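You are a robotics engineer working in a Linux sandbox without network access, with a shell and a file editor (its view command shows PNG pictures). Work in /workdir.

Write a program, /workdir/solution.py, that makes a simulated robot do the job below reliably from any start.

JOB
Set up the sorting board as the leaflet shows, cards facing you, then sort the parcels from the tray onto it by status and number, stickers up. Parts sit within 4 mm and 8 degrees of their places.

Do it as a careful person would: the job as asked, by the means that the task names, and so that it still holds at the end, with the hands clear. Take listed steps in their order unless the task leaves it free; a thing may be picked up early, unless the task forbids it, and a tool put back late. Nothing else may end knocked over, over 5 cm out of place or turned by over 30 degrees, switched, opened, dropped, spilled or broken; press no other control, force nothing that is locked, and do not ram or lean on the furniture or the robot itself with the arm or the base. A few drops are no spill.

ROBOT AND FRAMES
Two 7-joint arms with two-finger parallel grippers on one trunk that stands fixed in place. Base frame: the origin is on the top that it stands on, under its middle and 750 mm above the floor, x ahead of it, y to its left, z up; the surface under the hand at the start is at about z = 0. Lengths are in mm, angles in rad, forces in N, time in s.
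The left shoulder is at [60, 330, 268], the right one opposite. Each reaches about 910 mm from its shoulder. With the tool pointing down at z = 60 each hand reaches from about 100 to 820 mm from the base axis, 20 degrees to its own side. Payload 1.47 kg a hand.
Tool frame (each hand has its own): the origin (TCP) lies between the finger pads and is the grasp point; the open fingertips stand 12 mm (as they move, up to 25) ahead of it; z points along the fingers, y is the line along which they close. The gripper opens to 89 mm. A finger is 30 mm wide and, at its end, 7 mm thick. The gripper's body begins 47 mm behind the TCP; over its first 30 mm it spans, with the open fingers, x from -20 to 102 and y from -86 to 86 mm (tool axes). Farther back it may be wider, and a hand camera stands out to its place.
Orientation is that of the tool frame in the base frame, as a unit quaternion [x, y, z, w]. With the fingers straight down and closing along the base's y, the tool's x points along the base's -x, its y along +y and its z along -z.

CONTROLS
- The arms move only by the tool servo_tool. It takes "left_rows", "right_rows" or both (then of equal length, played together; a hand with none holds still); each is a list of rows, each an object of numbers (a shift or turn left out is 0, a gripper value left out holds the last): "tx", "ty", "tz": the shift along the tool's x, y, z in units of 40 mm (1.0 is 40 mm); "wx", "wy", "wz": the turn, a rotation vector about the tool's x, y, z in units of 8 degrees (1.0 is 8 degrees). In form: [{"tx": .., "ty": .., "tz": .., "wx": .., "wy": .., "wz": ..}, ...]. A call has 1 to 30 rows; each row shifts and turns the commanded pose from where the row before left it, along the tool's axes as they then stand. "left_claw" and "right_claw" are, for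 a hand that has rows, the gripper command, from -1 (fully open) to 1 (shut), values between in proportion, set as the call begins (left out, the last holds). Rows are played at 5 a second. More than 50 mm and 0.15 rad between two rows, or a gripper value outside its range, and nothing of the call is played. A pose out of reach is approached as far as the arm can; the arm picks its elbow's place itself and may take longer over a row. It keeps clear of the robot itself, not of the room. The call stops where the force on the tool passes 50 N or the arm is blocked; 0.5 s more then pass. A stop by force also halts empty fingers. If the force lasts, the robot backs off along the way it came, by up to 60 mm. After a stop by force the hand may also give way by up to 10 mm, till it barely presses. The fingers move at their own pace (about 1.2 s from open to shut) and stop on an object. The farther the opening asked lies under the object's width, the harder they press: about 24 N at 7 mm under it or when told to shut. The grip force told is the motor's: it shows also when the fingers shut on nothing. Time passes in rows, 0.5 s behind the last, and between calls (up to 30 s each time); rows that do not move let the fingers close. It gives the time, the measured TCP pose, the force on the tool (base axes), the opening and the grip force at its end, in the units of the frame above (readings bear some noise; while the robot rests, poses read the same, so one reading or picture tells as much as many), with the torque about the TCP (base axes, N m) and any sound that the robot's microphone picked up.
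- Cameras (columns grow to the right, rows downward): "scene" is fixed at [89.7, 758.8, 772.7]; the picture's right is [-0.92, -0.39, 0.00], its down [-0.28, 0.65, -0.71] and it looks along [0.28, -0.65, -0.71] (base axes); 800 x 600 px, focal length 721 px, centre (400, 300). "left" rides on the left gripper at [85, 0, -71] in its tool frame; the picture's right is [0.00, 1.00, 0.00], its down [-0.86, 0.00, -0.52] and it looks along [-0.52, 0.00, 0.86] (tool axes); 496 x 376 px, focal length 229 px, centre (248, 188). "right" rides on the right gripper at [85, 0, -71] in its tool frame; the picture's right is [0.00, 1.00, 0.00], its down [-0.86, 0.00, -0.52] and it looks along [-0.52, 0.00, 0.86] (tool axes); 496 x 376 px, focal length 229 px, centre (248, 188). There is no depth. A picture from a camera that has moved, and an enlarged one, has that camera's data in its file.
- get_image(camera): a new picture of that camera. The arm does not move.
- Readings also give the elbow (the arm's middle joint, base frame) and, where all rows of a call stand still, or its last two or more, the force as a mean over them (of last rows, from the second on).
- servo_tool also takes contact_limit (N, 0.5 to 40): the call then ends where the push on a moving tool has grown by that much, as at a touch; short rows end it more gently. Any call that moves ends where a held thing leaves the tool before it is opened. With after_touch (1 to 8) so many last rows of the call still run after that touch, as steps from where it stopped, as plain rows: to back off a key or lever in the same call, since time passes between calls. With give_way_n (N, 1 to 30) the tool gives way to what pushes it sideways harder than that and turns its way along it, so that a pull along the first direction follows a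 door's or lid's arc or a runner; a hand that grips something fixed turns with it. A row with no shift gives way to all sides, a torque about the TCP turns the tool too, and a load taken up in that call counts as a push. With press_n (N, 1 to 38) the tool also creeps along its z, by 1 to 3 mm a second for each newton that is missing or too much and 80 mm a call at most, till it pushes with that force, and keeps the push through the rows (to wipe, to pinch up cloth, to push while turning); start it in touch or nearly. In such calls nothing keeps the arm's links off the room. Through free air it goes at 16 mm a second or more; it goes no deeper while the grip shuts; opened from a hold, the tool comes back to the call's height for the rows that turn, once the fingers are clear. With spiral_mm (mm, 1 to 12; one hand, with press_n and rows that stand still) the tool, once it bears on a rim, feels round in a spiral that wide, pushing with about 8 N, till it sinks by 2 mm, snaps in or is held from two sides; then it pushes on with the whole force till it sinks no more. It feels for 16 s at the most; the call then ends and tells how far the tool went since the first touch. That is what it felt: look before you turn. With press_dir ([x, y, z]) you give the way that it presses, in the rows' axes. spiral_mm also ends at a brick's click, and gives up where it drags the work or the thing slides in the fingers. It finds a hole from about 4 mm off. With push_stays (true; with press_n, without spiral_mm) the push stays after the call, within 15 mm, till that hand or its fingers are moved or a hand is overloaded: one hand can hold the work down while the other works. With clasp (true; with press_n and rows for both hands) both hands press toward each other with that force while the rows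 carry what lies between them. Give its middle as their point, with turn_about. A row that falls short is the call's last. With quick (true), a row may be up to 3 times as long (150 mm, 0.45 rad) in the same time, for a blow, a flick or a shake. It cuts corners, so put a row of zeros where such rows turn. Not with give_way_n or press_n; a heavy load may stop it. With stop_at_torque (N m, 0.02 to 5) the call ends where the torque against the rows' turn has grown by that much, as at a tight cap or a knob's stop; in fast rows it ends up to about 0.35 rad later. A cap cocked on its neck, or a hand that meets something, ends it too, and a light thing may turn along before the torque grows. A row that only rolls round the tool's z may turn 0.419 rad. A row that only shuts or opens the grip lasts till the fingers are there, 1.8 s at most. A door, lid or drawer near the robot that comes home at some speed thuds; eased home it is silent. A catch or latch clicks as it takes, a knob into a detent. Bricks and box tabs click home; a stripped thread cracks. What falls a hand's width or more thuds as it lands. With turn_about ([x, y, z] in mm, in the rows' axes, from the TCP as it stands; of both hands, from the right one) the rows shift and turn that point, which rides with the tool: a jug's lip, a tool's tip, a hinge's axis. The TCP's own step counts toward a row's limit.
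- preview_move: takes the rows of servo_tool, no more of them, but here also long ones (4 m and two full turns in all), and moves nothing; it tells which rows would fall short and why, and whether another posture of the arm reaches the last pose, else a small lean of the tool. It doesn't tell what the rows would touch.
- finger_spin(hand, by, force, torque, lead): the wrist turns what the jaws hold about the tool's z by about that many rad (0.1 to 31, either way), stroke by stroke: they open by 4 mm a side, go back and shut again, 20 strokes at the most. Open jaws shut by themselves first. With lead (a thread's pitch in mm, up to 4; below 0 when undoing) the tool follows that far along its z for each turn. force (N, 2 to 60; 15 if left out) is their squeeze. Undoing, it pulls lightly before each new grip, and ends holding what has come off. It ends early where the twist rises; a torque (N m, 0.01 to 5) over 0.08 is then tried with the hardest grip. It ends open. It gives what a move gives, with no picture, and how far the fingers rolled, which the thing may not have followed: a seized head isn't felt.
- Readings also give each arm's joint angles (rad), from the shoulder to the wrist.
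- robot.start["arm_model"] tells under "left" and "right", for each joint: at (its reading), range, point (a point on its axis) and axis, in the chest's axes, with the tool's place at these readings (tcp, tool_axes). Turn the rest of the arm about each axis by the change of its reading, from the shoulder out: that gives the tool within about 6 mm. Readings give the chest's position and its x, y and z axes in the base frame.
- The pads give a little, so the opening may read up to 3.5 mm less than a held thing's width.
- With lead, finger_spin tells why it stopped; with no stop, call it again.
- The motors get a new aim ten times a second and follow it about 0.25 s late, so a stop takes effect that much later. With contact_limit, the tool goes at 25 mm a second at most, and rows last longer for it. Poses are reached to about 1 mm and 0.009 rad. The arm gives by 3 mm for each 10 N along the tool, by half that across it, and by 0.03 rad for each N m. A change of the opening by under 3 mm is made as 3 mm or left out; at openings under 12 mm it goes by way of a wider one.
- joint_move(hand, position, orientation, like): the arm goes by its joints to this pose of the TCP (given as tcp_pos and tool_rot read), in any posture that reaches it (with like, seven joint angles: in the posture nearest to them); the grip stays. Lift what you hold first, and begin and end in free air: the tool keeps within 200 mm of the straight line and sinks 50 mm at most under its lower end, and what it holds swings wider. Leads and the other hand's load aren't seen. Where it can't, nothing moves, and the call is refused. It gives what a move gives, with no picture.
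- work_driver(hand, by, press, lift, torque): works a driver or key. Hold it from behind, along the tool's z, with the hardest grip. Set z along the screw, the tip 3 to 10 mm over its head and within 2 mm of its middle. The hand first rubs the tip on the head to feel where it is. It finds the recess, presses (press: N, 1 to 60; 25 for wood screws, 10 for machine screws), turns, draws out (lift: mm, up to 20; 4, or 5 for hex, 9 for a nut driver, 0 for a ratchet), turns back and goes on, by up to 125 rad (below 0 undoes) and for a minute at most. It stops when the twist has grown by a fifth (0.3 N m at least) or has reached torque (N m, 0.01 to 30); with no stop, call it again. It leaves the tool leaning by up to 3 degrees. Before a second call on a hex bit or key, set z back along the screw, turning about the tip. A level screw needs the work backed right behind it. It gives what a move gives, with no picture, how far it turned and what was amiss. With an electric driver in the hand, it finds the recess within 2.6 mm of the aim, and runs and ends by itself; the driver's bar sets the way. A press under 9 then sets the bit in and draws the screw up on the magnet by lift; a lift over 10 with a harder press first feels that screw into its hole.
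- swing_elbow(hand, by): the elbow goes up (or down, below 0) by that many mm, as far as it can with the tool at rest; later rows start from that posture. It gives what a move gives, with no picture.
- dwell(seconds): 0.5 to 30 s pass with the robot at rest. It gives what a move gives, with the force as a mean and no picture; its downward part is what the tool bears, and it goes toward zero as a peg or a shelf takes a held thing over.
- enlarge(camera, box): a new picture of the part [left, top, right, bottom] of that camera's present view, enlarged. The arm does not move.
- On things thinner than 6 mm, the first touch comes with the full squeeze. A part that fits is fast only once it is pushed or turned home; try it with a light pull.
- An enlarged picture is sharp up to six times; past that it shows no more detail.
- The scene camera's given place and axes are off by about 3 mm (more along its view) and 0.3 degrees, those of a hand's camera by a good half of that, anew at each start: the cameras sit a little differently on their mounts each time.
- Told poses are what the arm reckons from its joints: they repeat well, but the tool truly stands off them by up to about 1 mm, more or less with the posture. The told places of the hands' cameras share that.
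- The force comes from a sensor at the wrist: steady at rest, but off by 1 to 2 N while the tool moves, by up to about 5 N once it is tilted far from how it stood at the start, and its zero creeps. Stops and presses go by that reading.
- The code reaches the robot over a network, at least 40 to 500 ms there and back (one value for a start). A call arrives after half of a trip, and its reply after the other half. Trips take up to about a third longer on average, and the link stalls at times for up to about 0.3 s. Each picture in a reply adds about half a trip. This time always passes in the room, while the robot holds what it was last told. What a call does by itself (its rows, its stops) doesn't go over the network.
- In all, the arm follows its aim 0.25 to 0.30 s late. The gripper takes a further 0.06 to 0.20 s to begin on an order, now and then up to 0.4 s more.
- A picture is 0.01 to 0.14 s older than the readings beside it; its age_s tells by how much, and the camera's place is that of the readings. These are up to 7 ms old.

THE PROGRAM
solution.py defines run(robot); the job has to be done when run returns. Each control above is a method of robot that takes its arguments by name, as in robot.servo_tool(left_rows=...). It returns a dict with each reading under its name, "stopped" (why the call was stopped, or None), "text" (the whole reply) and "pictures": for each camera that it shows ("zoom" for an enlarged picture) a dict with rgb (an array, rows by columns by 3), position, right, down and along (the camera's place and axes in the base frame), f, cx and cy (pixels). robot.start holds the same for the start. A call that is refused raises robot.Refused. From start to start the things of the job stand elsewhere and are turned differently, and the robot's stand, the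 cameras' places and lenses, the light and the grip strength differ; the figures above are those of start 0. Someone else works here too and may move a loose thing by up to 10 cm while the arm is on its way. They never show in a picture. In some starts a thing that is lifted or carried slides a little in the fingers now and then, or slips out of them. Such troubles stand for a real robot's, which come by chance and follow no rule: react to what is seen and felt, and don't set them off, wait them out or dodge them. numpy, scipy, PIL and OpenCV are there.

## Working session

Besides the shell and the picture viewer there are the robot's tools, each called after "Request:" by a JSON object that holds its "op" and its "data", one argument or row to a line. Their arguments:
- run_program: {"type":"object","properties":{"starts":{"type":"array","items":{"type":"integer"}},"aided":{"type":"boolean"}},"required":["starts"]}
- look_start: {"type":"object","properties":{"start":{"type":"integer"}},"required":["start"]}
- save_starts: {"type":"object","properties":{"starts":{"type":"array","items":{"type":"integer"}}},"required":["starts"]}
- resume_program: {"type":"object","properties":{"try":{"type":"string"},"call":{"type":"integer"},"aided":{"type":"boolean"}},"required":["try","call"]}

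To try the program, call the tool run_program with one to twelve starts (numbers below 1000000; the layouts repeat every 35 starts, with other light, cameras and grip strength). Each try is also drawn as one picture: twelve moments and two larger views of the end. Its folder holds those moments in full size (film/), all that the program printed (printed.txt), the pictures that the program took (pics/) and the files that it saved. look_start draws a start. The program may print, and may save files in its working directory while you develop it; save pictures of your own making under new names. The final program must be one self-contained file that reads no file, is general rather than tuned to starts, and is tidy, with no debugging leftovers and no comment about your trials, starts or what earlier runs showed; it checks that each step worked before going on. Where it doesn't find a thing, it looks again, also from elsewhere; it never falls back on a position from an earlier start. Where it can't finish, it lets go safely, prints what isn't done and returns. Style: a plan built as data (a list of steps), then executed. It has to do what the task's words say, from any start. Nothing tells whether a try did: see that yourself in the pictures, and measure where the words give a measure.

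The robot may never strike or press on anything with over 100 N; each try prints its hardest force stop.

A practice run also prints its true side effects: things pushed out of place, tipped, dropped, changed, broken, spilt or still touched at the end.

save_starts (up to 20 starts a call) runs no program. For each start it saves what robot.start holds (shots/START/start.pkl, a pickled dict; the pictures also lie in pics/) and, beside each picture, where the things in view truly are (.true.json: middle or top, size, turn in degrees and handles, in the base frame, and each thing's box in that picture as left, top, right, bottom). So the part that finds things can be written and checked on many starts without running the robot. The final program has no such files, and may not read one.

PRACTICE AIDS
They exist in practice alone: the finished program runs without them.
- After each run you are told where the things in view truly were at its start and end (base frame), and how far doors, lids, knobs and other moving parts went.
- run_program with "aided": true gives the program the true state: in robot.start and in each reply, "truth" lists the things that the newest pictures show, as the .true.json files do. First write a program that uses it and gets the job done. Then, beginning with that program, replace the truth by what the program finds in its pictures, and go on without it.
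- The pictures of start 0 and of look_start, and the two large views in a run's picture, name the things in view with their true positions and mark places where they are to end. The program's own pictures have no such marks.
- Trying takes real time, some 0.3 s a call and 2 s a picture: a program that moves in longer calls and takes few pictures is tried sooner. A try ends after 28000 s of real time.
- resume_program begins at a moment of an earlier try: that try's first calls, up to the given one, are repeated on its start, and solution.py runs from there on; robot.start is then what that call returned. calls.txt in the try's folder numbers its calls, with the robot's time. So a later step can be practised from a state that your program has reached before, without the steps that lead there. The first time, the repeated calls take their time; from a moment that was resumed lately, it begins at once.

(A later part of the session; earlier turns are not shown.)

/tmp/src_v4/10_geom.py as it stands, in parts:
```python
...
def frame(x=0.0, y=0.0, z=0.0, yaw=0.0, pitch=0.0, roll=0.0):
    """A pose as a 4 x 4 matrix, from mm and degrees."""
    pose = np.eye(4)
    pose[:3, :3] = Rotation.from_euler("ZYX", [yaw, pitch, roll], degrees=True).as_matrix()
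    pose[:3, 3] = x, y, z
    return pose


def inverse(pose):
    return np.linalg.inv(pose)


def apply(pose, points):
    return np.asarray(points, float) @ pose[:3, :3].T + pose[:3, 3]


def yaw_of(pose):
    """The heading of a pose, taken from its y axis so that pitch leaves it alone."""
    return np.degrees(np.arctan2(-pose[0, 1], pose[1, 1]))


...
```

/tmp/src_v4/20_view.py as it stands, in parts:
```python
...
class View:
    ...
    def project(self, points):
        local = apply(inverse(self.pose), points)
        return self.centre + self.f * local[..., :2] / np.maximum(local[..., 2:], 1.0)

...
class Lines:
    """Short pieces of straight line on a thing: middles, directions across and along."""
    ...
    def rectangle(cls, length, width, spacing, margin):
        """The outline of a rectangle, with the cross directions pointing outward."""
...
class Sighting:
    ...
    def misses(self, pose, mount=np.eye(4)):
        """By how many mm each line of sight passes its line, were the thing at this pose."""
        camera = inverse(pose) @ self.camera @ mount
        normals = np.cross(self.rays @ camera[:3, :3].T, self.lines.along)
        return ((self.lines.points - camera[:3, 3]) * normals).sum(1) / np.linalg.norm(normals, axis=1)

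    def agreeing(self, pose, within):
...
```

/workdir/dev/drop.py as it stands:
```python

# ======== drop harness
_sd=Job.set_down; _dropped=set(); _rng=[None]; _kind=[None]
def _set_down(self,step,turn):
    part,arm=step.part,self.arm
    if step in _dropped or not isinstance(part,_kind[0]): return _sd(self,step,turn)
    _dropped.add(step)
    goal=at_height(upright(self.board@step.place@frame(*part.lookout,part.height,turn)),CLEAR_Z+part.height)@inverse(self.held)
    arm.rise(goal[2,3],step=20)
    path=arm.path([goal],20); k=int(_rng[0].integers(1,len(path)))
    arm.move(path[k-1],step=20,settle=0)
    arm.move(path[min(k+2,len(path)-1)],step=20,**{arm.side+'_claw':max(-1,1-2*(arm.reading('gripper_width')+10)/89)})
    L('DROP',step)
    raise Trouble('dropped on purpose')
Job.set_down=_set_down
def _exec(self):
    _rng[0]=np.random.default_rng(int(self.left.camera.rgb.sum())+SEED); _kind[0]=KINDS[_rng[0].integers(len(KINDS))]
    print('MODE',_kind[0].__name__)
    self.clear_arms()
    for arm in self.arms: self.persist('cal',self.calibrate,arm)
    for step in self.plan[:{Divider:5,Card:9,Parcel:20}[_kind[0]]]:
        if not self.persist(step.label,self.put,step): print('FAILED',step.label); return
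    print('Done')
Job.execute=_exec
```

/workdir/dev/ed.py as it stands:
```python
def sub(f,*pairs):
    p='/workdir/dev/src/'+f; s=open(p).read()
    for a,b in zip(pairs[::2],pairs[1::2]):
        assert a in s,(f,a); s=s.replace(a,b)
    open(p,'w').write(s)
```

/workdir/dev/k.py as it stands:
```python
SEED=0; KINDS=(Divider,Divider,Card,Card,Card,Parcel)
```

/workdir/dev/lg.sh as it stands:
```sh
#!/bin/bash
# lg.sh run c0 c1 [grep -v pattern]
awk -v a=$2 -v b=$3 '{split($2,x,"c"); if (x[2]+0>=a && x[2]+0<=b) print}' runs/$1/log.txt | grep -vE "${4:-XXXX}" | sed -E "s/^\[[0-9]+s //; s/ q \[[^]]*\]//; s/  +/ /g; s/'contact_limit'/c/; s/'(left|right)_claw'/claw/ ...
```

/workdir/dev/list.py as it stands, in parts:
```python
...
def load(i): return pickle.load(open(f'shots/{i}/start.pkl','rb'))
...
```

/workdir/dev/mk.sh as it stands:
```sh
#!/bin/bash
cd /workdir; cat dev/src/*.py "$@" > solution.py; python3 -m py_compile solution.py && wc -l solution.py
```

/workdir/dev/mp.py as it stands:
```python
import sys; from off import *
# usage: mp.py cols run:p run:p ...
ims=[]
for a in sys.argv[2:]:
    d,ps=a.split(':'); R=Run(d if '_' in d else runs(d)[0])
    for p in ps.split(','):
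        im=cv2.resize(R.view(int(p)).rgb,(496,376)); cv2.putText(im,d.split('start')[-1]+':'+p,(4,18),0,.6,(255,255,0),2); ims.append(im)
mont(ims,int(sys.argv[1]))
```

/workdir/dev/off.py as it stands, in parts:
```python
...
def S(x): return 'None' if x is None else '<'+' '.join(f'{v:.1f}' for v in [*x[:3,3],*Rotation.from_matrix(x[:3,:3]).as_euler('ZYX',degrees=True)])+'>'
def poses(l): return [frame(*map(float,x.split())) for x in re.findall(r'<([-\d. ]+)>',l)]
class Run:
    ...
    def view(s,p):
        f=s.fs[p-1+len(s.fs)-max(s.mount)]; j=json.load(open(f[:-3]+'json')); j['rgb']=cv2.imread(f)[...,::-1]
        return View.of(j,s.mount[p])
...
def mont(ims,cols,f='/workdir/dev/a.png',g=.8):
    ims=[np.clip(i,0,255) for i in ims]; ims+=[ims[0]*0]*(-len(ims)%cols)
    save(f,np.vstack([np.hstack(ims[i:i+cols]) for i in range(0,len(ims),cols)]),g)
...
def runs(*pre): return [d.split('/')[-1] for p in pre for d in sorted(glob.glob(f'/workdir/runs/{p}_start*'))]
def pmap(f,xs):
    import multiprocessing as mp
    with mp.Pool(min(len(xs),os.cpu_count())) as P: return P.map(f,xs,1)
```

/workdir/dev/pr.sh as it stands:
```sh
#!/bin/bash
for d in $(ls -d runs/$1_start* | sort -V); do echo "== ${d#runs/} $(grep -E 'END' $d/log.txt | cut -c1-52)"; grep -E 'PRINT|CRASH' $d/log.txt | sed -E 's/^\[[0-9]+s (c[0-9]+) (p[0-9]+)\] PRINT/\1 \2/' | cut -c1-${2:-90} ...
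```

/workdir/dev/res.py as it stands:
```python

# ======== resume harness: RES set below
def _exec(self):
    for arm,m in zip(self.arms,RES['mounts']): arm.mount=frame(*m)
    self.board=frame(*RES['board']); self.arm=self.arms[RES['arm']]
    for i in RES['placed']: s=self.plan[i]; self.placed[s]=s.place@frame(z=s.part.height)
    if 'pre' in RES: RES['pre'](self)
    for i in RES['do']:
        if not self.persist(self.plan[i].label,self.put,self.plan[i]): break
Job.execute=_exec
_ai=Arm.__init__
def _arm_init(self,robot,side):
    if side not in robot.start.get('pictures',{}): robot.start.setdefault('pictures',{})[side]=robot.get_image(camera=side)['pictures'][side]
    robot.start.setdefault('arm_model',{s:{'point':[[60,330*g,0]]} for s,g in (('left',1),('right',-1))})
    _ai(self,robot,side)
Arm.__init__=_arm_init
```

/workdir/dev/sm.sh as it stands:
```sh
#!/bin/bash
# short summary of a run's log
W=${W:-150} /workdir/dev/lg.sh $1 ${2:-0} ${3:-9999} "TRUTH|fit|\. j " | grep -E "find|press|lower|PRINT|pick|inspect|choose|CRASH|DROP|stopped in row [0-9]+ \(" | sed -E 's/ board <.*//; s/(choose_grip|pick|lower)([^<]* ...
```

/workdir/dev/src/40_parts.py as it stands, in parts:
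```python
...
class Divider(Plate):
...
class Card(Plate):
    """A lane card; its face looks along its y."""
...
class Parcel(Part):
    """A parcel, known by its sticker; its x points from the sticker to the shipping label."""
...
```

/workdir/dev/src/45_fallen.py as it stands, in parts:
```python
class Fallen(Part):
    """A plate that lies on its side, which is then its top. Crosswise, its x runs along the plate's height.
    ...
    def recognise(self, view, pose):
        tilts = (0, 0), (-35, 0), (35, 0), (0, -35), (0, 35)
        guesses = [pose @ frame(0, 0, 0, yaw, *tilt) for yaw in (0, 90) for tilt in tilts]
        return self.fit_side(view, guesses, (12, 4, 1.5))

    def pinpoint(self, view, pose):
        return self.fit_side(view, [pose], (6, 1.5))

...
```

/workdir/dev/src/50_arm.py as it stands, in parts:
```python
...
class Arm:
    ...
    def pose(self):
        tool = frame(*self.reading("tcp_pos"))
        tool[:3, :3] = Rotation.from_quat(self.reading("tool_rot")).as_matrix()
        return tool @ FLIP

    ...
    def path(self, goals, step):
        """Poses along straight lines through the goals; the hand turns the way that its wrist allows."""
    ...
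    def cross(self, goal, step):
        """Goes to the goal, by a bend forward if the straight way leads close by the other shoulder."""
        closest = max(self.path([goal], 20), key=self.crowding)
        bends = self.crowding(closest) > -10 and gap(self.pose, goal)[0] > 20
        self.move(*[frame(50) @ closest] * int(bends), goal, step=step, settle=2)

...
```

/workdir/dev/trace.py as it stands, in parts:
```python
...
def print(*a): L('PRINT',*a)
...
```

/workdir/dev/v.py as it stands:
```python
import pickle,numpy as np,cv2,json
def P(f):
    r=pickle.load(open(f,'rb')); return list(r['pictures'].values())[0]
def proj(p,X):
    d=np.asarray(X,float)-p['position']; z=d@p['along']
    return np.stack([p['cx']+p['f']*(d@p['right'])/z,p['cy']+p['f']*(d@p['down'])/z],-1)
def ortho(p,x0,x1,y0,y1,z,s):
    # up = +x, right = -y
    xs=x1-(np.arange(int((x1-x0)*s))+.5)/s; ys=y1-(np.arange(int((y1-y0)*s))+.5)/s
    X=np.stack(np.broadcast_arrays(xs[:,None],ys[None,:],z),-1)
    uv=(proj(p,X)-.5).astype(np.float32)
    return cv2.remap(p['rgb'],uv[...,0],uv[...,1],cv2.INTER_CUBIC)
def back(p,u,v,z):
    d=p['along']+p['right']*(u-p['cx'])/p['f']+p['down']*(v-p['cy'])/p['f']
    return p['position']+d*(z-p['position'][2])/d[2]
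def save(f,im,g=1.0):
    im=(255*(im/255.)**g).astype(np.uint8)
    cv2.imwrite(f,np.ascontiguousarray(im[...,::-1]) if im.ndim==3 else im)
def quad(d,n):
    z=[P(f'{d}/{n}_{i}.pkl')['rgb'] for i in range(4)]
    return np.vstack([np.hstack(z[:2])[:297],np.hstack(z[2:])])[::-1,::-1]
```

Request:
{"op": "resume_program", "data": {
  "try": "027_start115",
  "call": 64
}}

```text
start 115: the program ran to its end; ended at 250 s after 87 calls; force stops 0; side effects: none; picture: runs/035_start115/film.png
truly, at the start (base frame, mm): sorting board middle [349.0, 52.0, 16.0], turned -90.0 degrees; short divider middle [337.0, -218.0, 31.0], turned -92.0 degrees; short divider middle [336.0, -252.0, 31.0], turned -92.0 degrees; short divider middle [334.0, -286.0, 31.0], turned -92.0 degrees; short divider middle [333.0, -320.0, 31.0], turned -92.0 degrees; short divider middle [332.0, -354.0, 31.0], turned -92.0 degrees; lane card middle [537.0, -338.0, 43.0], turned -92.0 degrees; lane card middle [503.0, -249.0, 43.0], turned -92.0 degrees; lane card middle [541.0, -250.0, 43.0], turned -92.0 degrees; lane card middle [499.0, -337.0, 43.0], turned -92.0 degrees; small parcel middle [461.0, 343.0, 25.0], turned -91.0 degrees; small parcel middle [249.0, 499.0, 22.0], turned -86.0 degrees; small parcel middle [249.0, 343.0, 28.0], turned -91.0 degrees; small parcel middle [461.0, 421.0, 25.0], turned -94.0 degrees; small parcel middle [461.0, 577.0, 21.0], turned -93.0 degrees; small parcel middle [355.0, 499.0, 27.0], turned -88.0 degrees
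truly, at the end (base frame, mm): sorting board middle [349.0, 52.0, 16.0], turned -90.0 degrees; short divider middle [330.0, -204.0, 17.0], turned 55.0 degrees; short divider middle [337.0, -268.0, 31.0], turned -91.0 degrees; short divider middle [336.0, -302.0, 31.0], turned -91.0 degrees; short divider middle [335.0, -336.0, 31.0], turned -91.0 degrees; short divider middle [334.0, -370.0, 31.0], turned -91.0 degrees; lane card middle [540.0, -350.0, 43.0], turned -91.0 degrees; lane card middle [504.0, -261.0, 43.0], turned -91.0 degrees; lane card middle [542.0, -262.0, 43.0], turned -91.0 degrees; lane card middle [502.0, -349.0, 43.0], turned -91.0 degrees; small parcel middle [461.0, 343.0, 25.0], turned -91.0 degrees; small parcel middle [249.0, 499.0, 22.0], turned -86.0 degrees; small parcel middle [249.0, 343.0, 28.0], turned -91.0 degrees; small parcel middle [461.0, 421.0, 25.0], turned -94.0 degrees; small parcel middle [461.0, 577.0, 21.0], turned -93.0 degrees; small parcel middle [355.0, 499.0, 27.0], turned -88.0 degrees
```

```bash
cd /workdir; dev/sm.sh 035_start115
cat > dev/r.py <<'E'
def _pre(self): self.last_seen=np.array([330.,-231.])
RES=dict(mounts=[(-1.3,-.3,1.3,.1,0,.3),(1,.8,1.4,-.1,-.1,0)],board=(371.1,1.7,0,-1.1),arm=1,placed=[0,1],do=[2],pre=_pre)
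ATTEMPTS=4
E
dev/mk.sh dev/trace.py dev/res.py dev/r.py
```

```text
c7 p5] inspect divider 1 False
c11 p8] find divider -> (fallen divider, <331 -191.5 29.8 5.4 3.9 44.2>)
c14 p10] choose_grip fallen divider -> (85.90, right, <53 0 15.1 0 0 0>, 0)
c21 p12] lower -> 18.10
c22 p12] . s r 20 {'press_n': 28} <329.2 -201.3 42.8 1.7 0.5 0.1> F [-2.5 -7.3 31.1] w 25.50 6
c25 p12] PRINT divider 1: the fallen divider lay where it couldn't be gripped
c30 p15] inspect divider 1 False
c34 p18] find divider -> (fallen divider, <328.4 -203.2 20.4 7.4 3.1 -7.8>)
c37 p20] choose_grip fallen divider -> (4.13, left, <-53 0 15.1 180 0 0>, 180)
c43 p21] PRINT divider 1: the fallen divider isn't where it was
c54 p28] inspect divider 1 False
c59 p31] find divider -> (fallen divider, <327.9 -203.4 21 7.3 2.7 -7.3>)
c62 p33] choose_grip fallen divider -> (4.12, left, <-53 0 15.1 180 0 0>, 180)
c68 p34] PRINT divider 1: the fallen divider isn't where it was
c73 p37] inspect divider 1 False
c78 p40] find divider -> (fallen divider, <328.4 -203.5 20.3 7.3 2.8 -7.1>)
c81 p42] choose_grip fallen divider -> (4.12, left, <-53 0 15.1 180 0 0>, 180)
c87 p43] PRINT divider 1: the fallen divider isn't where it was
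1407 solution.py
```

Request:
{"op": "resume_program", "data": {
  "try": "027_start117",
  "call": 118
}}

```text
start 117: the program ran to its end; ended at 356 s after 131 calls; force stops 0; side effects: none; picture: runs/036_start117/film.png
truly, at the start (base frame, mm): sorting board middle [371.0, 2.0, 16.0], turned -91.0 degrees; short divider middle [315.0, -279.0, 31.0], turned -89.0 degrees; short divider middle [316.0, -313.0, 31.0], turned -89.0 degrees; short divider middle [316.0, -347.0, 31.0], turned -89.0 degrees; short divider middle [317.0, -381.0, 31.0], turned -89.0 degrees; short divider middle [317.0, -415.0, 31.0], turned -89.0 degrees; lane card middle [522.0, -388.0, 43.0], turned -89.0 degrees; lane card middle [482.0, -300.0, 43.0], turned -89.0 degrees; lane card middle [520.0, -300.0, 43.0], turned -89.0 degrees; lane card middle [484.0, -388.0, 43.0], turned -89.0 degrees; small parcel middle [461.0, 293.0, 25.0], turned -91.0 degrees; small parcel middle [249.0, 449.0, 22.0], turned -86.0 degrees; small parcel middle [249.0, 293.0, 28.0], turned -91.0 degrees; small parcel middle [476.0, 374.0, 25.0], turned -80.0 degrees; small parcel middle [461.0, 527.0, 21.0], turned -93.0 degrees; small parcel middle [355.0, 449.0, 27.0], turned -88.0 degrees
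truly, at the end (base frame, mm): sorting board middle [371.0, 2.0, 16.0], turned -91.0 degrees; short divider middle [361.0, 202.0, 37.0], turned -91.0 degrees; short divider middle [361.0, 102.0, 37.0], turned -91.0 degrees; short divider middle [359.0, 2.0, 37.0], turned -91.0 degrees; short divider middle [328.0, -417.0, 31.0], turned -84.0 degrees; short divider middle [332.0, -450.0, 31.0], turned -84.0 degrees; lane card middle [533.0, -402.0, 43.0], turned -83.0 degrees; lane card middle [485.0, -320.0, 43.0], turned -83.0 degrees; lane card middle [523.0, -315.0, 43.0], turned -83.0 degrees; lane card middle [496.0, -407.0, 43.0], turned -83.0 degrees; small parcel middle [461.0, 293.0, 25.0], turned -91.0 degrees; small parcel middle [249.0, 449.0, 22.0], turned -86.0 degrees; small parcel middle [249.0, 293.0, 28.0], turned -91.0 degrees; small parcel middle [476.0, 374.0, 25.0], turned -80.0 degrees; small parcel middle [461.0, 527.0, 21.0], turned -93.0 degrees; small parcel middle [249.0, 371.0, 26.0], turned -86.0 degrees
```

```bash
cd /workdir; dev/sm.sh 036_start117
```

```text
c7 p5] inspect divider 3 False
c11 p8] find divider -> (fallen divider, <322.5 -231.3 11.9 1.5 -1 20.1>)
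c14 p10] choose_grip fallen divider -> (1.80, right, <53 0 15.1 0 0 0>, 0)
c29 p13] lower -> 7.79
c30 p13] . s r 30 {'press_n': 28} <324.4 -271.1 24.6 1.7 -1.3 0.2> F [ 2.5 -2.8 35.8] w 24.80 5
c31 p13] . s r 2 {'press_n': 28} <324.4 -269.9 24.8 1.8 -1.5 -0.1> F [ 4.7 -4.8 28.3] w 24.00 3
c34 p13] PRINT divider 3: the fingers met something
c39 p16] inspect divider 3 False
c43 p19] find divider -> (fallen divider, <320.1 -233.4 12.3 0.3 -1.3 23.2>)
c46 p21] choose_grip fallen divider -> (0.80, right, <53 0 15.1 0 0 0>, 0)
c54 p22] pick fallen divider -> <321.1 -233.2 11.1 0.4 -0.2 17.7>
c55 p22] . s r 10 <374 -239.7 167.3 0.4 -0.5 17.5> F [-0.2 0.8 0.1] w 42.00 0 stopped in row 8 (right hand): the held thing left the tool; the command
c57 p22] PRINT divider 3: stopped in row 8 (right hand): the held thing left the tool; the commanded pose is now the measured one
c62 p25] inspect divider 3 False
c66 p28] find divider -> (fallen divider, <321.6 -230.9 13 2.1 -1.9 22.9>)
c69 p30] choose_grip fallen divider -> (0.80, right, <53 0 15.1 0 0 0>, 0)
c76 p31] pick fallen divider -> <322.2 -230.8 12.9 2 -1.2 13.6>
c85 p33] pick divider -> <349.4 14.9 237 -179.8 -0.2 45>
c93 p34] lower -> -2.45
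c96 p34] PRINT divider 3: it had fallen over
c101 p37] inspect divider 3 False
c108 p42] find divider -> (divider, <351.9 -48 73.5 178.6 0 0>)
c108 p42] choose_grip divider 3 -> (0.93, left, <-53 0 -9 180 0 0>, 180)
c115 p43] pick divider -> <351.2 -48.5 73.5 178.7 0 0>
c123 p45] lower -> -2.49
c131 p48] inspect divider 3 True <1 -0.2 -0.9 0 0 0>
```

```bash
cd /workdir; W=170 dev/lg.sh 035_start115 20 43 "TRUTH" | grep -E "bfit|press|c4[0-3]"; cd dev; python3 mp.py 3 035_start115:8,18,21
```

```text
c22 p12] . s r 20 {'press_n': 28} <329.2 -201.3 42.8 1.7 0.5 0.1> F [-2.5 -7.3 31.1] w 25.50 6
c29 p14] bfit <348.8 52.9 0 0.1 0 0> -> <348.9 52.9 0 0.1 0 0> [30 23 36 36] [30 23 36 36]
c34 p18] bfit <327.3 -203.9 25 7.2 0 0> -> <328.4 -203.2 20.4 7.4 3.1 -7.8> [ 4 4 28 27] [ 4 4 28 27]
c40 p20] . s l 2 <278.3 -198.4 97.3 -172.7 -3 7.7> F [0.3 0.1 0.3] w 88.80 0
c41 p21] bfit <328.4 -203.2 20.4 7.4 3.1 -7.8> -> <328.4 -203.2 20.4 7.4 3.1 -7.8> [0 0 0 0] [0 0 0 0]
c42 p21] . s l 2 <278.7 -198.8 135.6 -172.6 -3.2 7.8> F [ 0.1 -0.1 0.6] w 88.80 0
c43 p21] . s l 1 {claw: -1} <278.8 -198.6 135.2 -172.8 -3.4 7.9> F [ 0.4 0.3 -0.1] w 88.80 0
c43 p21] PRINT divider 1: the fallen divider isn't where it was
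c43 p21] >> put divider 1
```

View /workdir/dev/a.png

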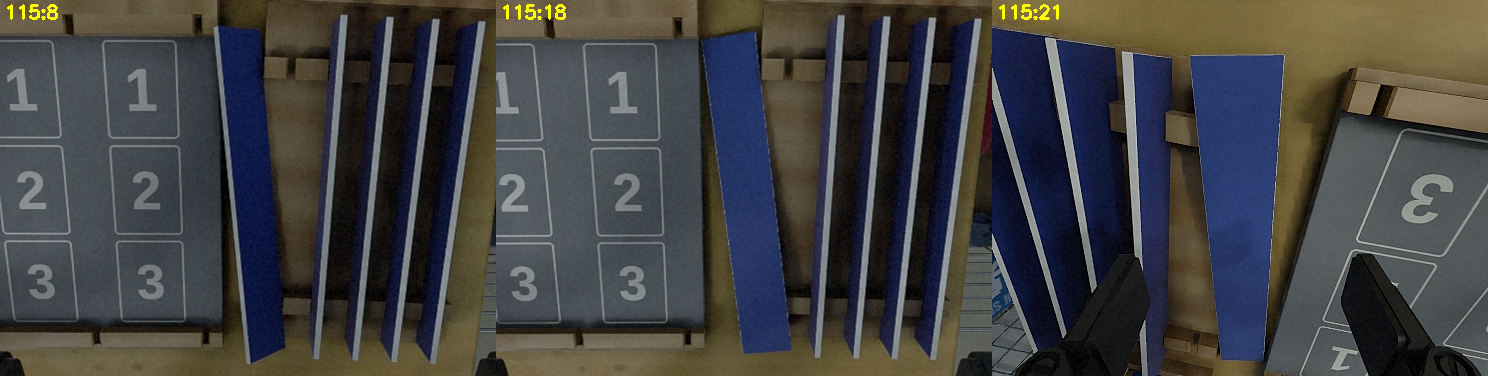

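```bash
cd /workdir/dev; cat > /tmp/t.py <<'E'
import sys; sys.path.insert(0,'/workdir/dev')
from off import *
R=Run('035_start115'); F=Fallen(Divider()); P=frame(328.4,-203.2,20.4,7.4,3.1,-7.8); ims=[]
for p in (18,21):
    v=R.view(p); print(S(v.pose),v.f,v.centre,v.rgb.shape, S(F.pinpoint(v,P)), S(F.recognise(v,P)))
    im=v.rgb.copy()
    for x,y in v.project(apply(P,Lines.rectangle(278,45,10,2).points)): cv2.circle(im,(int(x),int(y)),1,(255,0,0),-1)
    ims.append(im)
mont(ims,2)
E
python3 /tmp/t.py
```

```text
<411.0 -191.0 475.6 -90.1 -0.1 164.8> 528.9 [239.9 249.1] (376, 496, 3) <328.4 -203.2 20.4 7.4 3.1 -7.8> <328.4 -203.2 20.4 7.4 3.1 -7.9>
<196.1 -201.4 171.8 97.8 7.6 151.9> 258.1 [251.4 210.5] (376, 496, 3) None <329.5 -206.3 18.6 7.6 5.0 -5.0>
```

View /workdir/dev/a.png

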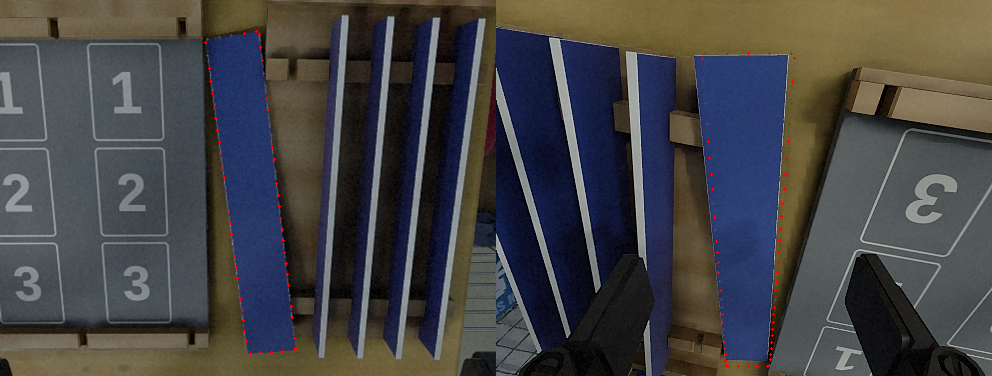

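```bash
cd /workdir/dev; cat > /tmp/t.py <<'E'
import sys; sys.path.insert(0,'/workdir/dev')
import off; from off import *
import scipy; print(scipy.__version__)
ls=off.least_squares
def ls2(f,x,**k):
    r=ls(f,x,**k); print(k.get('loss'),len(r.fun),'nfev',r.nfev,r.status,round(r.cost,2),r.x*1000); return r
off.least_squares=ls2
R=Run('035_start115'); F=Fallen(Divider()); P=frame(328.4,-203.2,20.4,7.4,3.1,-7.8)
print(S(F.pinpoint(R.view(21),P)))
E
python3 /tmp/t.py
```

```text
1.16.1
soft_l1 67 nfev 25 0 2.7 [  56.75 -537.17 2543.97  103.14  182.43 4368.08]
cauchy 67 nfev 19 3 0.32 [  30.48 -325.44 8397.3   181.13  -34.59 8068.13]
soft_l1 6 nfev 4 1 0.0 [ 0. -0.  0.  0. -0. -0.]
cauchy 6 nfev 1 1 0.0 [ 0. -0.  0.  0. -0. -0.]
None
```

```bash
cd /workdir/dev; cat > /tmp/reg.py <<'E'
import sys; sys.path.insert(0,'/workdir/dev')
from off import *
def f(d):
    R=Run(d); out=[]
    for l in R.lines:
        m=re.search(r'   pick  (\w+) ?(card|parcel)? ?(\d)? <',l)
        if m:
            part=Divider() if not m[2] else Card(m[1]) if m[2]=='card' else Parcel(m[1],int(m[3]))
            r=part.pinpoint(R.view(R.p(l)),poses(l)[0]); out.append((type(part).__name__,r))
    return out
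pickle.dump(sum(pmap(f,runs('018')[:8]),[]),open(sys.argv[1],'wb'))
E
python3 /tmp/reg.py /tmp/a.pkl
python3 - <<'E'
from ed import sub
sub('20_view.py',
'''        """By how many mm each line of sight passes its line, were the thing at this pose."""
        camera = inverse(pose) @ self.camera @ mount
        normals = np.cross(self.rays @ camera[:3, :3].T, self.lines.along)
        return ((self.lines.points - camera[:3, 3]) * normals).sum(1) / np.linalg.norm(normals, axis=1)
''','''        """By how many mm, at its end, each line of sight is off its line, were the thing at this pose."""
        camera = inverse(pose) @ self.camera @ mount
        normals = unit(np.cross(self.rays @ camera[:3, :3].T, self.lines.along))
        return (unit(self.lines.points - camera[:3, 3]) * normals).sum(1) * np.linalg.norm(self.rays, axis=1)
''')
sub('10_geom.py','''def yaw_of(pose):''','''def unit(vectors):
    return vectors / np.linalg.norm(vectors, axis=-1, keepdims=True)


def yaw_of(pose):''')
E
python3 /tmp/t.py; python3 /tmp/reg.py /tmp/b.pkl; python3 - <<'E'
import pickle,numpy as np
a,b=(pickle.load(open(f'/tmp/{n}.pkl','rb')) for n in 'ab')
for k in ('Divider','Card','Parcel'):
    d=[np.abs(x[1]-y[1])[:3,3] for x,y in zip(a,b) if x[0]==k and x[1] is not None and y[1] is not None]
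    print(k,len(d),sum(x[1] is None for x in a if x[0]==k),sum(x[1] is None for x in b if x[0]==k),np.max(d,0).round(2))
E
```

```text
1.16.1
soft_l1 67 nfev 25 0 3.2 [  69.72 -517.03 1467.47  100.66  193.99 3329.6 ]
cauchy 67 nfev 25 0 0.89 [ -95.12 -458.74 7963.87   95.43  204.36 8036.73]
soft_l1 6 nfev 4 1 0.0 [-0. -0. -0.  0.  0.  0.]
cauchy 6 nfev 1 1 0.0 [-0. -0. -0.  0.  0.  0.]
None
Divider 41 0 0 [0.01 0.   0.  ]
Card 32 0 0 [0.12 0.   0.  ]
Parcel 88 0 0 [0. 0. 0.]
```

```bash
cd /workdir/dev; python3 - <<'E'
from ed import sub
sub('20_view.py',
'''        normals = unit(np.cross(self.rays @ camera[:3, :3].T, self.lines.along))
        return (unit(self.lines.points - camera[:3, 3]) * normals).sum(1) * np.linalg.norm(self.rays, axis=1)
''','''        normals = np.cross(self.lines.points - camera[:3, 3], self.lines.along)
        return (self.rays @ camera[:3, :3].T * normals).sum(1) / np.linalg.norm(normals, axis=1)
''')
sub('10_geom.py','''def unit(vectors):
    return vectors / np.linalg.norm(vectors, axis=-1, keepdims=True)


''','')
E
python3 /tmp/t.py; python3 /tmp/reg.py /tmp/b.pkl; python3 - <<'E'
import pickle,numpy as np
a,b=(pickle.load(open(f'/tmp/{n}.pkl','rb')) for n in 'ab')
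for k in ('Divider','Card','Parcel'):
    d=[np.abs(x[1]-y[1])[:3,3] for x,y in zip(a,b) if x[0]==k and x[1] is not None and y[1] is not None]
    print(k,len(d),sum(x[1] is None for x in a if x[0]==k),sum(x[1] is None for x in b if x[0]==k),np.max(d,0).round(2))
E
cd ..; cat > dev/r.py <<'E'
def _pre(self): self.last_seen=np.array([331.,-191.])
RES=dict(mounts=[(-1,-.3,-.7,0,0,-.1),(.6,-1.3,3.5,0,0,0)],board=(349.3,52.7,0,.1),arm=1,placed=[],do=[0],pre=_pre)
ATTEMPTS=5
E
dev/mk.sh dev/trace.py dev/res.py dev/r.py
```

```text
1.16.1
soft_l1 67 nfev 9 2 3.51 [  98.46 -321.77 -206.63  100.89  202.99 -246.6 ]
cauchy 67 nfev 5 2 1.75 [  94.19 -322.75 -228.11  104.59  237.13 -192.25]
soft_l1 69 nfev 9 4 2.08 [  95.49 -349.13 -192.26   96.98  196.64   89.52]
cauchy 69 nfev 3 2 1.52 [  94.42 -346.06 -186.55   98.45  204.89   49.96]
<329.4 -206.2 18.0 7.6 5.2 -7.3>
Divider 41 0 0 [0. 0. 0.]
Card 32 0 0 [0. 0. 0.]
Parcel 88 0 0 [0. 0. 0.]
1407 solution.py
```

Request:
{"op": "resume_program", "data": {
  "try": "027_start115",
  "call": 64
}}

```text
start 115: the program ran to its end; ended at 315 s after 109 calls; force stops 0; side effects: none; picture: runs/037_start115/film.png
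truly, at the start (base frame, mm): sorting board middle [349.0, 52.0, 16.0], turned -90.0 degrees; short divider middle [337.0, -218.0, 31.0], turned -92.0 degrees; short divider middle [336.0, -252.0, 31.0], turned -92.0 degrees; short divider middle [334.0, -286.0, 31.0], turned -92.0 degrees; short divider middle [333.0, -320.0, 31.0], turned -92.0 degrees; short divider middle [332.0, -354.0, 31.0], turned -92.0 degrees; lane card middle [537.0, -338.0, 43.0], turned -92.0 degrees; lane card middle [503.0, -249.0, 43.0], turned -92.0 degrees; lane card middle [541.0, -250.0, 43.0], turned -92.0 degrees; lane card middle [499.0, -337.0, 43.0], turned -92.0 degrees; small parcel middle [461.0, 343.0, 25.0], turned -91.0 degrees; small parcel middle [249.0, 499.0, 22.0], turned -86.0 degrees; small parcel middle [249.0, 343.0, 28.0], turned -91.0 degrees; small parcel middle [461.0, 421.0, 25.0], turned -94.0 degrees; small parcel middle [461.0, 577.0, 21.0], turned -93.0 degrees; small parcel middle [355.0, 499.0, 27.0], turned -88.0 degrees
truly, at the end (base frame, mm): sorting board middle [349.0, 52.0, 16.0], turned -90.0 degrees; short divider middle [336.0, 252.0, 37.0], turned 90.0 degrees; short divider middle [336.0, -268.0, 31.0], turned -91.0 degrees; short divider middle [336.0, -302.0, 31.0], turned -91.0 degrees; short divider middle [335.0, -336.0, 31.0], turned -91.0 degrees; short divider middle [334.0, -370.0, 31.0], turned -91.0 degrees; lane card middle [540.0, -350.0, 43.0], turned -91.0 degrees; lane card middle [504.0, -262.0, 43.0], turned -91.0 degrees; lane card middle [542.0, -263.0, 43.0], turned -91.0 degrees; lane card middle [502.0, -349.0, 43.0], turned -91.0 degrees; small parcel middle [461.0, 343.0, 25.0], turned -91.0 degrees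; small parcel middle [249.0, 499.0, 22.0], turned -86.0 degrees; small parcel middle [249.0, 343.0, 28.0], turned -91.0 degrees; small parcel middle [461.0, 421.0, 25.0], turned -94.0 degrees; small parcel middle [461.0, 577.0, 21.0], turned -93.0 degrees; small parcel middle [355.0, 499.0, 27.0], turned -88.0 degrees
```

```bash
cd /workdir; dev/sm.sh 037_start115
```

```text
c7 p5] inspect divider 1 False
c11 p8] find divider -> (fallen divider, <330.8 -191.5 29.2 5.4 3.9 44.3>)
c14 p10] choose_grip fallen divider -> (87.90, right, <53 0 15.1 0 0 0>, 0)
c21 p12] lower -> 17.88
c22 p12] . s r 20 {'press_n': 28} <328.3 -197.5 40.1 1.9 0.2 0.7> F [-3. 3.9 22.7] w 25.20 4
c25 p12] PRINT divider 1: the fallen divider lay where it couldn't be gripped
c30 p15] inspect divider 1 False
c34 p18] find divider -> (fallen divider, <328.5 -203.9 20.1 7.7 3 -7.6>)
c37 p20] choose_grip fallen divider -> (4.12, left, <-53 0 15.1 180 0 0>, 180)
c45 p21] pick fallen divider -> <329.9 -207.5 19.5 8 5.1 0.3>
c63 p25] pick divider -> <350.6 -17.5 234.3 -179.6 0.4 -45>
c71 p26] lower -> 0.57
c74 p26] PRINT divider 1: it had fallen over
c79 p29] inspect divider 1 False
c86 p34] find divider -> (divider, <330.2 3.7 73.1 0.2 0 0>)
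c86 p34] choose_grip divider 1 -> (2.22, right, <53 0 -9 0 0 0>, 180)
c93 p35] pick divider -> <330.6 3.7 73.1 0.3 0 0>
c101 p37] lower -> -3.32
c109 p40] inspect divider 1 True <-0.6 0.9 -0.1 0.1 0 0>
```

```bash
cd /workdir; cp -r dev/src /tmp/src_v5; echo "SEED=1; KINDS=(Divider,)" > dev/k.py; dev/mk.sh dev/trace.py dev/drop.py dev/k.py
```

```text
1413 solution.py
```

Request:
{"op": "run_program", "data": {
  "starts": [127,128,129,130,131,132],
  "aided": true
}}

```text
start 127: the program ran to its end; ended at 595 s after 404 calls; force stops 0; side effects: none; picture: runs/038_start127/film.png
truly, at the start (base frame, mm): sorting board middle [332.0, 5.0, 16.0], turned -92.0 degrees; short divider middle [320.0, -267.0, 31.0], turned -86.0 degrees; short divider middle [322.0, -301.0, 31.0], turned -86.0 degrees; short divider middle [324.0, -335.0, 31.0], turned -86.0 degrees; short divider middle [326.0, -369.0, 31.0], turned -86.0 degrees; short divider middle [329.0, -403.0, 31.0], turned -86.0 degrees; lane card middle [532.0, -365.0, 43.0], turned -86.0 degrees; lane card middle [488.0, -280.0, 43.0], turned -86.0 degrees; lane card middle [526.0, -277.0, 43.0], turned -86.0 degrees; lane card middle [494.0, -368.0, 43.0], turned -86.0 degrees; small parcel middle [461.0, 293.0, 25.0], turned -91.0 degrees; small parcel middle [249.0, 449.0, 22.0], turned -86.0 degrees; small parcel middle [249.0, 293.0, 28.0], turned -91.0 degrees; small parcel middle [461.0, 371.0, 25.0], turned -94.0 degrees; small parcel middle [461.0, 527.0, 21.0], turned -93.0 degrees; small parcel middle [355.0, 449.0, 27.0], turned -88.0 degrees
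truly, at the end (base frame, mm): sorting board middle [332.0, 5.0, 16.0], turned -92.0 degrees; short divider middle [325.0, 205.0, 37.0], turned -91.0 degrees; short divider middle [322.0, 105.0, 37.0], turned 89.0 degrees; short divider middle [319.0, 5.0, 37.0], turned -92.0 degrees; short divider middle [316.0, -95.0, 37.0], turned -91.0 degrees; short divider middle [314.0, -194.0, 37.0], turned 88.0 degrees; lane card middle [532.0, -365.0, 43.0], turned -86.0 degrees; lane card middle [488.0, -280.0, 43.0], turned -86.0 degrees; lane card middle [526.0, -277.0, 43.0], turned -86.0 degrees; lane card middle [494.0, -367.0, 43.0], turned -86.0 degrees; small parcel middle [461.0, 293.0, 25.0], turned -91.0 degrees; small parcel middle [249.0, 449.0, 22.0], turned -86.0 degrees; small parcel middle [249.0, 293.0, 28.0], turned -91.0 degrees; small parcel middle [461.0, 371.0, 25.0], turned -94.0 degrees; small parcel middle [461.0, 527.0, 21.0], turned -93.0 degrees; small parcel middle [355.0, 449.0, 27.0], turned -88.0 degrees

start 128: the program ran to its end; ended at 717 s after 458 calls; force stops 0; side effects: none; picture: runs/038_start128/film.png
truly, at the start (base frame, mm): sorting board middle [374.0, 1.0, 16.0], turned -92.0 degrees; short divider middle [316.0, -274.0, 31.0], turned -90.0 degrees; short divider middle [316.0, -308.0, 31.0], turned -90.0 degrees; short divider middle [315.0, -342.0, 31.0], turned -90.0 degrees; short divider middle [315.0, -376.0, 31.0], turned -90.0 degrees; short divider middle [315.0, -410.0, 31.0], turned -90.0 degrees; lane card middle [520.0, -387.0, 43.0], turned -90.0 degrees; lane card middle [483.0, -298.0, 43.0], turned -90.0 degrees; lane card middle [521.0, -299.0, 43.0], turned -90.0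 degrees; lane card middle [482.0, -386.0, 43.0], turned -90.0 degrees; small parcel middle [461.0, 293.0, 25.0], turned -91.0 degrees; small parcel middle [249.0, 449.0, 22.0], turned -86.0 degrees; small parcel middle [249.0, 293.0, 28.0], turned -91.0 degrees; small parcel middle [461.0, 371.0, 25.0], turned -94.0 degrees; small parcel middle [461.0, 527.0, 21.0], turned -93.0 degrees; small parcel middle [355.0, 449.0, 27.0], turned -88.0 degrees
truly, at the end (base frame, mm): sorting board middle [374.0, 0.0, 16.0], turned -92.0 degrees; short divider middle [368.0, 200.0, 37.0], turned -92.0 degrees; short divider middle [364.0, 100.0, 37.0], turned 88.0 degrees; short divider middle [361.0, 1.0, 37.0], turned -92.0 degrees; short divider middle [357.0, -99.0, 37.0], turned -92.0 degrees; short divider middle [353.0, -199.0, 37.0], turned -92.0 degrees; lane card middle [520.0, -388.0, 43.0], turned -90.0 degrees; lane card middle [482.0, -300.0, 43.0], turned -90.0 degrees; lane card middle [520.0, -300.0, 43.0], turned -90.0 degrees; lane card middle [482.0, -388.0, 43.0], turned -90.0 degrees; small parcel middle [461.0, 293.0, 25.0], turned -91.0 degrees; small parcel middle [249.0, 449.0, 22.0], turned -86.0 degrees; small parcel middle [249.0, 293.0, 28.0], turned -91.0 degrees; small parcel middle [461.0, 371.0, 25.0], turned -94.0 degrees; small parcel middle [461.0, 527.0, 21.0], turned -93.0 degrees; small parcel middle [355.0, 449.0, 27.0], turned -88.0 degrees

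start 129: the program ran to its end; ended at 626 s after 425 calls; force stops 0; side effects: none; picture: runs/038_start129/film.png
truly, at the start (base frame, mm): sorting board middle [335.0, -194.0, 16.0], turned -92.0 degrees; short divider middle [271.0, -475.0, 31.0], turned -85.0 degrees; short divider middle [274.0, -508.0, 31.0], turned -85.0 degrees; short divider middle [277.0, -542.0, 31.0], turned -85.0 degrees; short divider middle [280.0, -576.0, 31.0], turned -85.0 degrees; short divider middle [283.0, -610.0, 31.0], turned -85.0 degrees; lane card middle [485.0, -568.0, 43.0], turned -85.0 degrees; lane card middle [439.0, -484.0, 43.0], turned -85.0 degrees; lane card middle [477.0, -481.0, 43.0], turned -85.0 degrees; lane card middle [447.0, -572.0, 43.0], turned -85.0 degrees; small parcel middle [461.0, 93.0, 25.0], turned -91.0 degrees; small parcel middle [249.0, 249.0, 22.0], turned -86.0 degrees; small parcel middle [249.0, 93.0, 28.0], turned -91.0 degrees; small parcel middle [461.0, 171.0, 25.0], turned -94.0 degrees; small parcel middle [461.0, 327.0, 21.0], turned -93.0 degrees; small parcel middle [355.0, 249.0, 27.0], turned -88.0 degrees
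truly, at the end (base frame, mm): sorting board middle [335.0, -194.0, 16.0], turned -92.0 degrees; short divider middle [328.0, 5.0, 37.0], turned 88.0 degrees; short divider middle [325.0, -94.0, 37.0], turned -92.0 degrees; short divider middle [322.0, -194.0, 37.0], turned -91.0 degrees; short divider middle [319.0, -294.0, 37.0], turned -92.0 degrees; short divider middle [317.0, -394.0, 37.0], turned -92.0 degrees; lane card middle [485.0, -568.0, 43.0], turned -85.0 degrees; lane card middle [439.0, -484.0, 43.0], turned -85.0 degrees; lane card middle [477.0, -480.0, 43.0], turned -85.0 degrees; lane card middle [447.0, -571.0, 43.0], turned -85.0 degrees; small parcel middle [461.0, 93.0, 25.0], turned -91.0 degrees; small parcel middle [249.0, 249.0, 22.0], turned -86.0 degrees; small parcel middle [249.0, 93.0, 28.0], turned -91.0 degrees; small parcel middle [461.0, 171.0, 25.0], turned -94.0 degrees; small parcel middle [461.0, 327.0, 21.0], turned -93.0 degrees; small parcel middle [355.0, 249.0, 27.0], turned -88.0 degrees

start 130: the program ran to its end; ended at 404 s after 240 calls; force stops 1, the hardest at 50 N; side effects: none; picture: runs/038_start130/film.png
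truly, at the start (base frame, mm): sorting board middle [327.0, 7.0, 16.0], turned -90.0 degrees; short divider middle [350.0, -257.0, 31.0], turned -93.0 degrees; short divider middle [348.0, -291.0, 31.0], turned -93.0 degrees; short divider middle [347.0, -325.0, 31.0], turned -93.0 degrees; short divider middle [345.0, -359.0, 31.0], turned -93.0 degrees; short divider middle [343.0, -393.0, 31.0], turned -93.0 degrees; lane card middle [549.0, -380.0, 43.0], turned -93.0 degrees; lane card middle [516.0, -290.0, 43.0], turned -93.0 degrees; lane card middle [554.0, -292.0, 43.0], turned -93.0 degrees; lane card middle [511.0, -378.0, 43.0], turned -93.0 degrees; small parcel middle [461.0, 293.0, 25.0], turned -91.0 degrees; small parcel middle [249.0, 449.0, 22.0], turned -86.0 degrees; small parcel middle [249.0, 293.0, 28.0], turned -91.0 degrees; small parcel middle [559.0, 417.0, 21.0], turned -167.0 degrees; small parcel middle [461.0, 527.0, 21.0], turned -93.0 degrees; small parcel middle [355.0, 449.0, 27.0], turned -88.0 degrees
truly, at the end (base frame, mm): sorting board middle [327.0, 2.0, 16.0], turned -91.0 degrees; short divider middle [381.0, 265.0, 2.0], turned 91.0 degrees; short divider middle [348.0, -291.0, 31.0], turned -93.0 degrees; short divider middle [347.0, -325.0, 31.0], turned -93.0 degrees; short divider middle [345.0, -359.0, 31.0], turned -93.0 degrees; short divider middle [343.0, -393.0, 31.0], turned -93.0 degrees; lane card middle [549.0, -380.0, 43.0], turned -93.0 degrees; lane card middle [516.0, -290.0, 43.0], turned -93.0 degrees; lane card middle [554.0, -292.0, 43.0], turned -93.0 degrees; lane card middle [511.0, -378.0, 43.0], turned -93.0 degrees; small parcel middle [472.0, 340.0, 25.0], turned -90.0 degrees;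 small parcel middle [258.0, 493.0, 22.0], turned -85.0 degrees; small parcel middle [261.0, 337.0, 28.0], turned -90.0 degrees; small parcel middle [565.0, 418.0, 21.0], turned -173.0 degrees; small parcel middle [468.0, 574.0, 21.0], turned -92.0 degrees; small parcel middle [363.0, 494.0, 27.0], turned -87.0 degrees

start 131: the program ran to its end; ended at 378 s after 292 calls; force stops 0; side effects: none; picture: runs/038_start131/film.png
truly, at the start (base frame, mm): sorting board middle [291.0, -43.0, 16.0], turned -93.0 degrees; short divider middle [313.0, -304.0, 31.0], turned -91.0 degrees; short divider middle [313.0, -338.0, 31.0], turned -91.0 degrees; short divider middle [312.0, -372.0, 31.0], turned -91.0 degrees; short divider middle [312.0, -406.0, 31.0], turned -91.0 degrees; short divider middle [311.0, -440.0, 31.0], turned -91.0 degrees; lane card middle [517.0, -420.0, 43.0], turned -91.0 degrees; lane card middle [480.0, -331.0, 43.0], turned -91.0 degrees; lane card middle [518.0, -332.0, 43.0], turned -91.0 degrees; lane card middle [479.0, -419.0, 43.0], turned -91.0 degrees; small parcel middle [461.0, 243.0, 25.0], turned -91.0 degrees; small parcel middle [249.0, 399.0, 22.0], turned -86.0 degrees; small parcel middle [249.0, 243.0, 28.0], turned -91.0 degrees; small parcel middle [461.0, 321.0, 25.0], turned -94.0 degrees; small parcel middle [461.0, 477.0, 21.0], turned -93.0 degrees; small parcel middle [355.0, 399.0, 27.0], turned -88.0 degrees
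truly, at the end (base frame, mm): sorting board middle [291.0, -43.0, 16.0], turned -93.0 degrees; short divider middle [288.0, 157.0, 37.0], turned -93.0 degrees; short divider middle [283.0, 57.0, 37.0], turned -93.0 degrees; short divider middle [278.0, -43.0, 37.0], turned -92.0 degrees; short divider middle [275.0, -143.0, 37.0], turned -92.0 degrees; short divider middle [269.0, -243.0, 37.0], turned -93.0 degrees; lane card middle [517.0, -420.0, 43.0], turned -91.0 degrees; lane card middle [480.0, -331.0, 43.0], turned -91.0 degrees; lane card middle [518.0, -332.0, 43.0], turned -91.0 degrees; lane card middle [479.0, -419.0, 43.0], turned -91.0 degrees; small parcel middle [461.0, 243.0, 25.0], turned -91.0 degrees; small parcel middle [249.0, 399.0, 22.0], turned -86.0 degrees; small parcel middle [249.0, 243.0, 28.0], turned -91.0 degrees; small parcel middle [461.0, 321.0, 25.0], turned -94.0 degrees; small parcel middle [461.0, 477.0, 21.0], turned -93.0 degrees; small parcel middle [355.0, 399.0, 27.0], turned -88.0 degrees

start 132: the program ran to its end; ended at 604 s after 346 calls; force stops 0; side effects: none; picture: runs/038_start132/film.png
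truly, at the start (base frame, mm): sorting board middle [324.0, 55.0, 16.0], turned -91.0 degrees; short divider middle [292.0, -209.0, 31.0], turned -89.0 degrees; short divider middle [292.0, -243.0, 31.0], turned -89.0 degrees; short divider middle [293.0, -277.0, 31.0], turned -89.0 degrees; short divider middle [293.0, -311.0, 31.0], turned -89.0 degrees; short divider middle [294.0, -345.0, 31.0], turned -89.0 degrees; lane card middle [498.0, -317.0, 43.0], turned -89.0 degrees; lane card middle [459.0, -230.0, 43.0], turned -89.0 degrees; lane card middle [497.0, -229.0, 43.0], turned -89.0 degrees; lane card middle [460.0, -318.0, 43.0], turned -89.0 degrees; small parcel middle [411.0, 343.0, 25.0], turned -91.0 degrees; small parcel middle [199.0, 499.0, 22.0], turned -86.0 degrees; small parcel middle [199.0, 343.0, 28.0], turned -91.0 degrees; small parcel middle [411.0, 421.0, 25.0], turned -94.0 degrees; small parcel middle [411.0, 577.0, 21.0], turned -93.0 degrees; small parcel middle [305.0, 499.0, 27.0], turned -88.0 degrees
truly, at the end (base frame, mm): sorting board middle [324.0, 55.0, 16.0], turned -91.0 degrees; short divider middle [314.0, 256.0, 37.0], turned -91.0 degrees; short divider middle [314.0, 156.0, 37.0], turned -91.0 degrees; short divider middle [312.0, 55.0, 37.0], turned -91.0 degrees; short divider middle [311.0, -45.0, 37.0], turned -91.0 degrees; short divider middle [308.0, -145.0, 37.0], turned -91.0 degrees; lane card middle [498.0, -321.0, 43.0], turned -89.0 degrees; lane card middle [459.0, -234.0, 43.0], turned -89.0 degrees; lane card middle [497.0, -233.0, 43.0], turned -89.0 degrees; lane card middle [460.0, -322.0, 43.0], turned -89.0 degrees; small parcel middle [411.0, 343.0, 25.0], turned -91.0 degrees; small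 parcel middle [199.0, 499.0, 22.0], turned -86.0 degrees; small parcel middle [199.0, 343.0, 28.0], turned -91.0 degrees; small parcel middle [411.0, 421.0, 25.0], turned -94.0 degrees; small parcel middle [411.0, 577.0, 21.0], turned -93.0 degrees; small parcel middle [305.0, 499.0, 27.0], turned -88.0 degrees
```

```bash
cd /workdir; dev/pr.sh 038 100 | grep -vE "on purpose|it had fallen over"
```

```text
== 038_start127 [594s c404 p135] END real 947.46 cpu 48.21 09:00:37 
c0 p0 MODE Divider
c146 p47 divider 2: stopped in row 19 (left hand): the held thing left the tool; the commanded pose 
c404 p135 Done
== 038_start128 [715s c458 p154] END real 1019.97 cpu 51.66 09:01:06
c0 p0 MODE Divider
c458 p154 Done
== 038_start129 [625s c425 p140] END real 986.73 cpu 46.77 09:00:39 
c0 p0 MODE Divider
c140 p46 divider 1: it doesn't sit in its place
c425 p140 Done
== 038_start130 [404s c240 p96] END real 625.07 cpu 113.31 09:01:04 
c0 p0 MODE Divider
c88 p30 divider 1: the fallen divider lay where it couldn't be gripped
c117 p44 divider 1: the fallen divider lay where it couldn't be gripped
c142 p55 divider 1: the fallen divider lay where it couldn't be gripped
c166 p65 divider 1: the fallen divider lay where it couldn't be gripped
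c191 p76 divider 1: stopped in row 14 (left hand): the force on the tool passed its limit at 50 N (t
c222 p87 divider 1: the fingers met something
c240 p96 divider 1: the fallen divider isn't where it was
c240 p96 FAILED divider 1
== 038_start131 [377s c292 p101] END real 613.74 cpu 31.50 09:00:36 
c0 p0 MODE Divider
c292 p101 Done
== 038_start132 [601s c346 p117] END real 890.00 cpu 37.23 09:00:40 
c0 p0 MODE Divider
c201 p66 divider 3: stopped in row 5 (right hand): the held thing left the tool; the commanded pose 
c314 p105 divider 5: stopped in row 5 (right hand): the held thing left the tool; the commanded pose
c346 p117 Done
```

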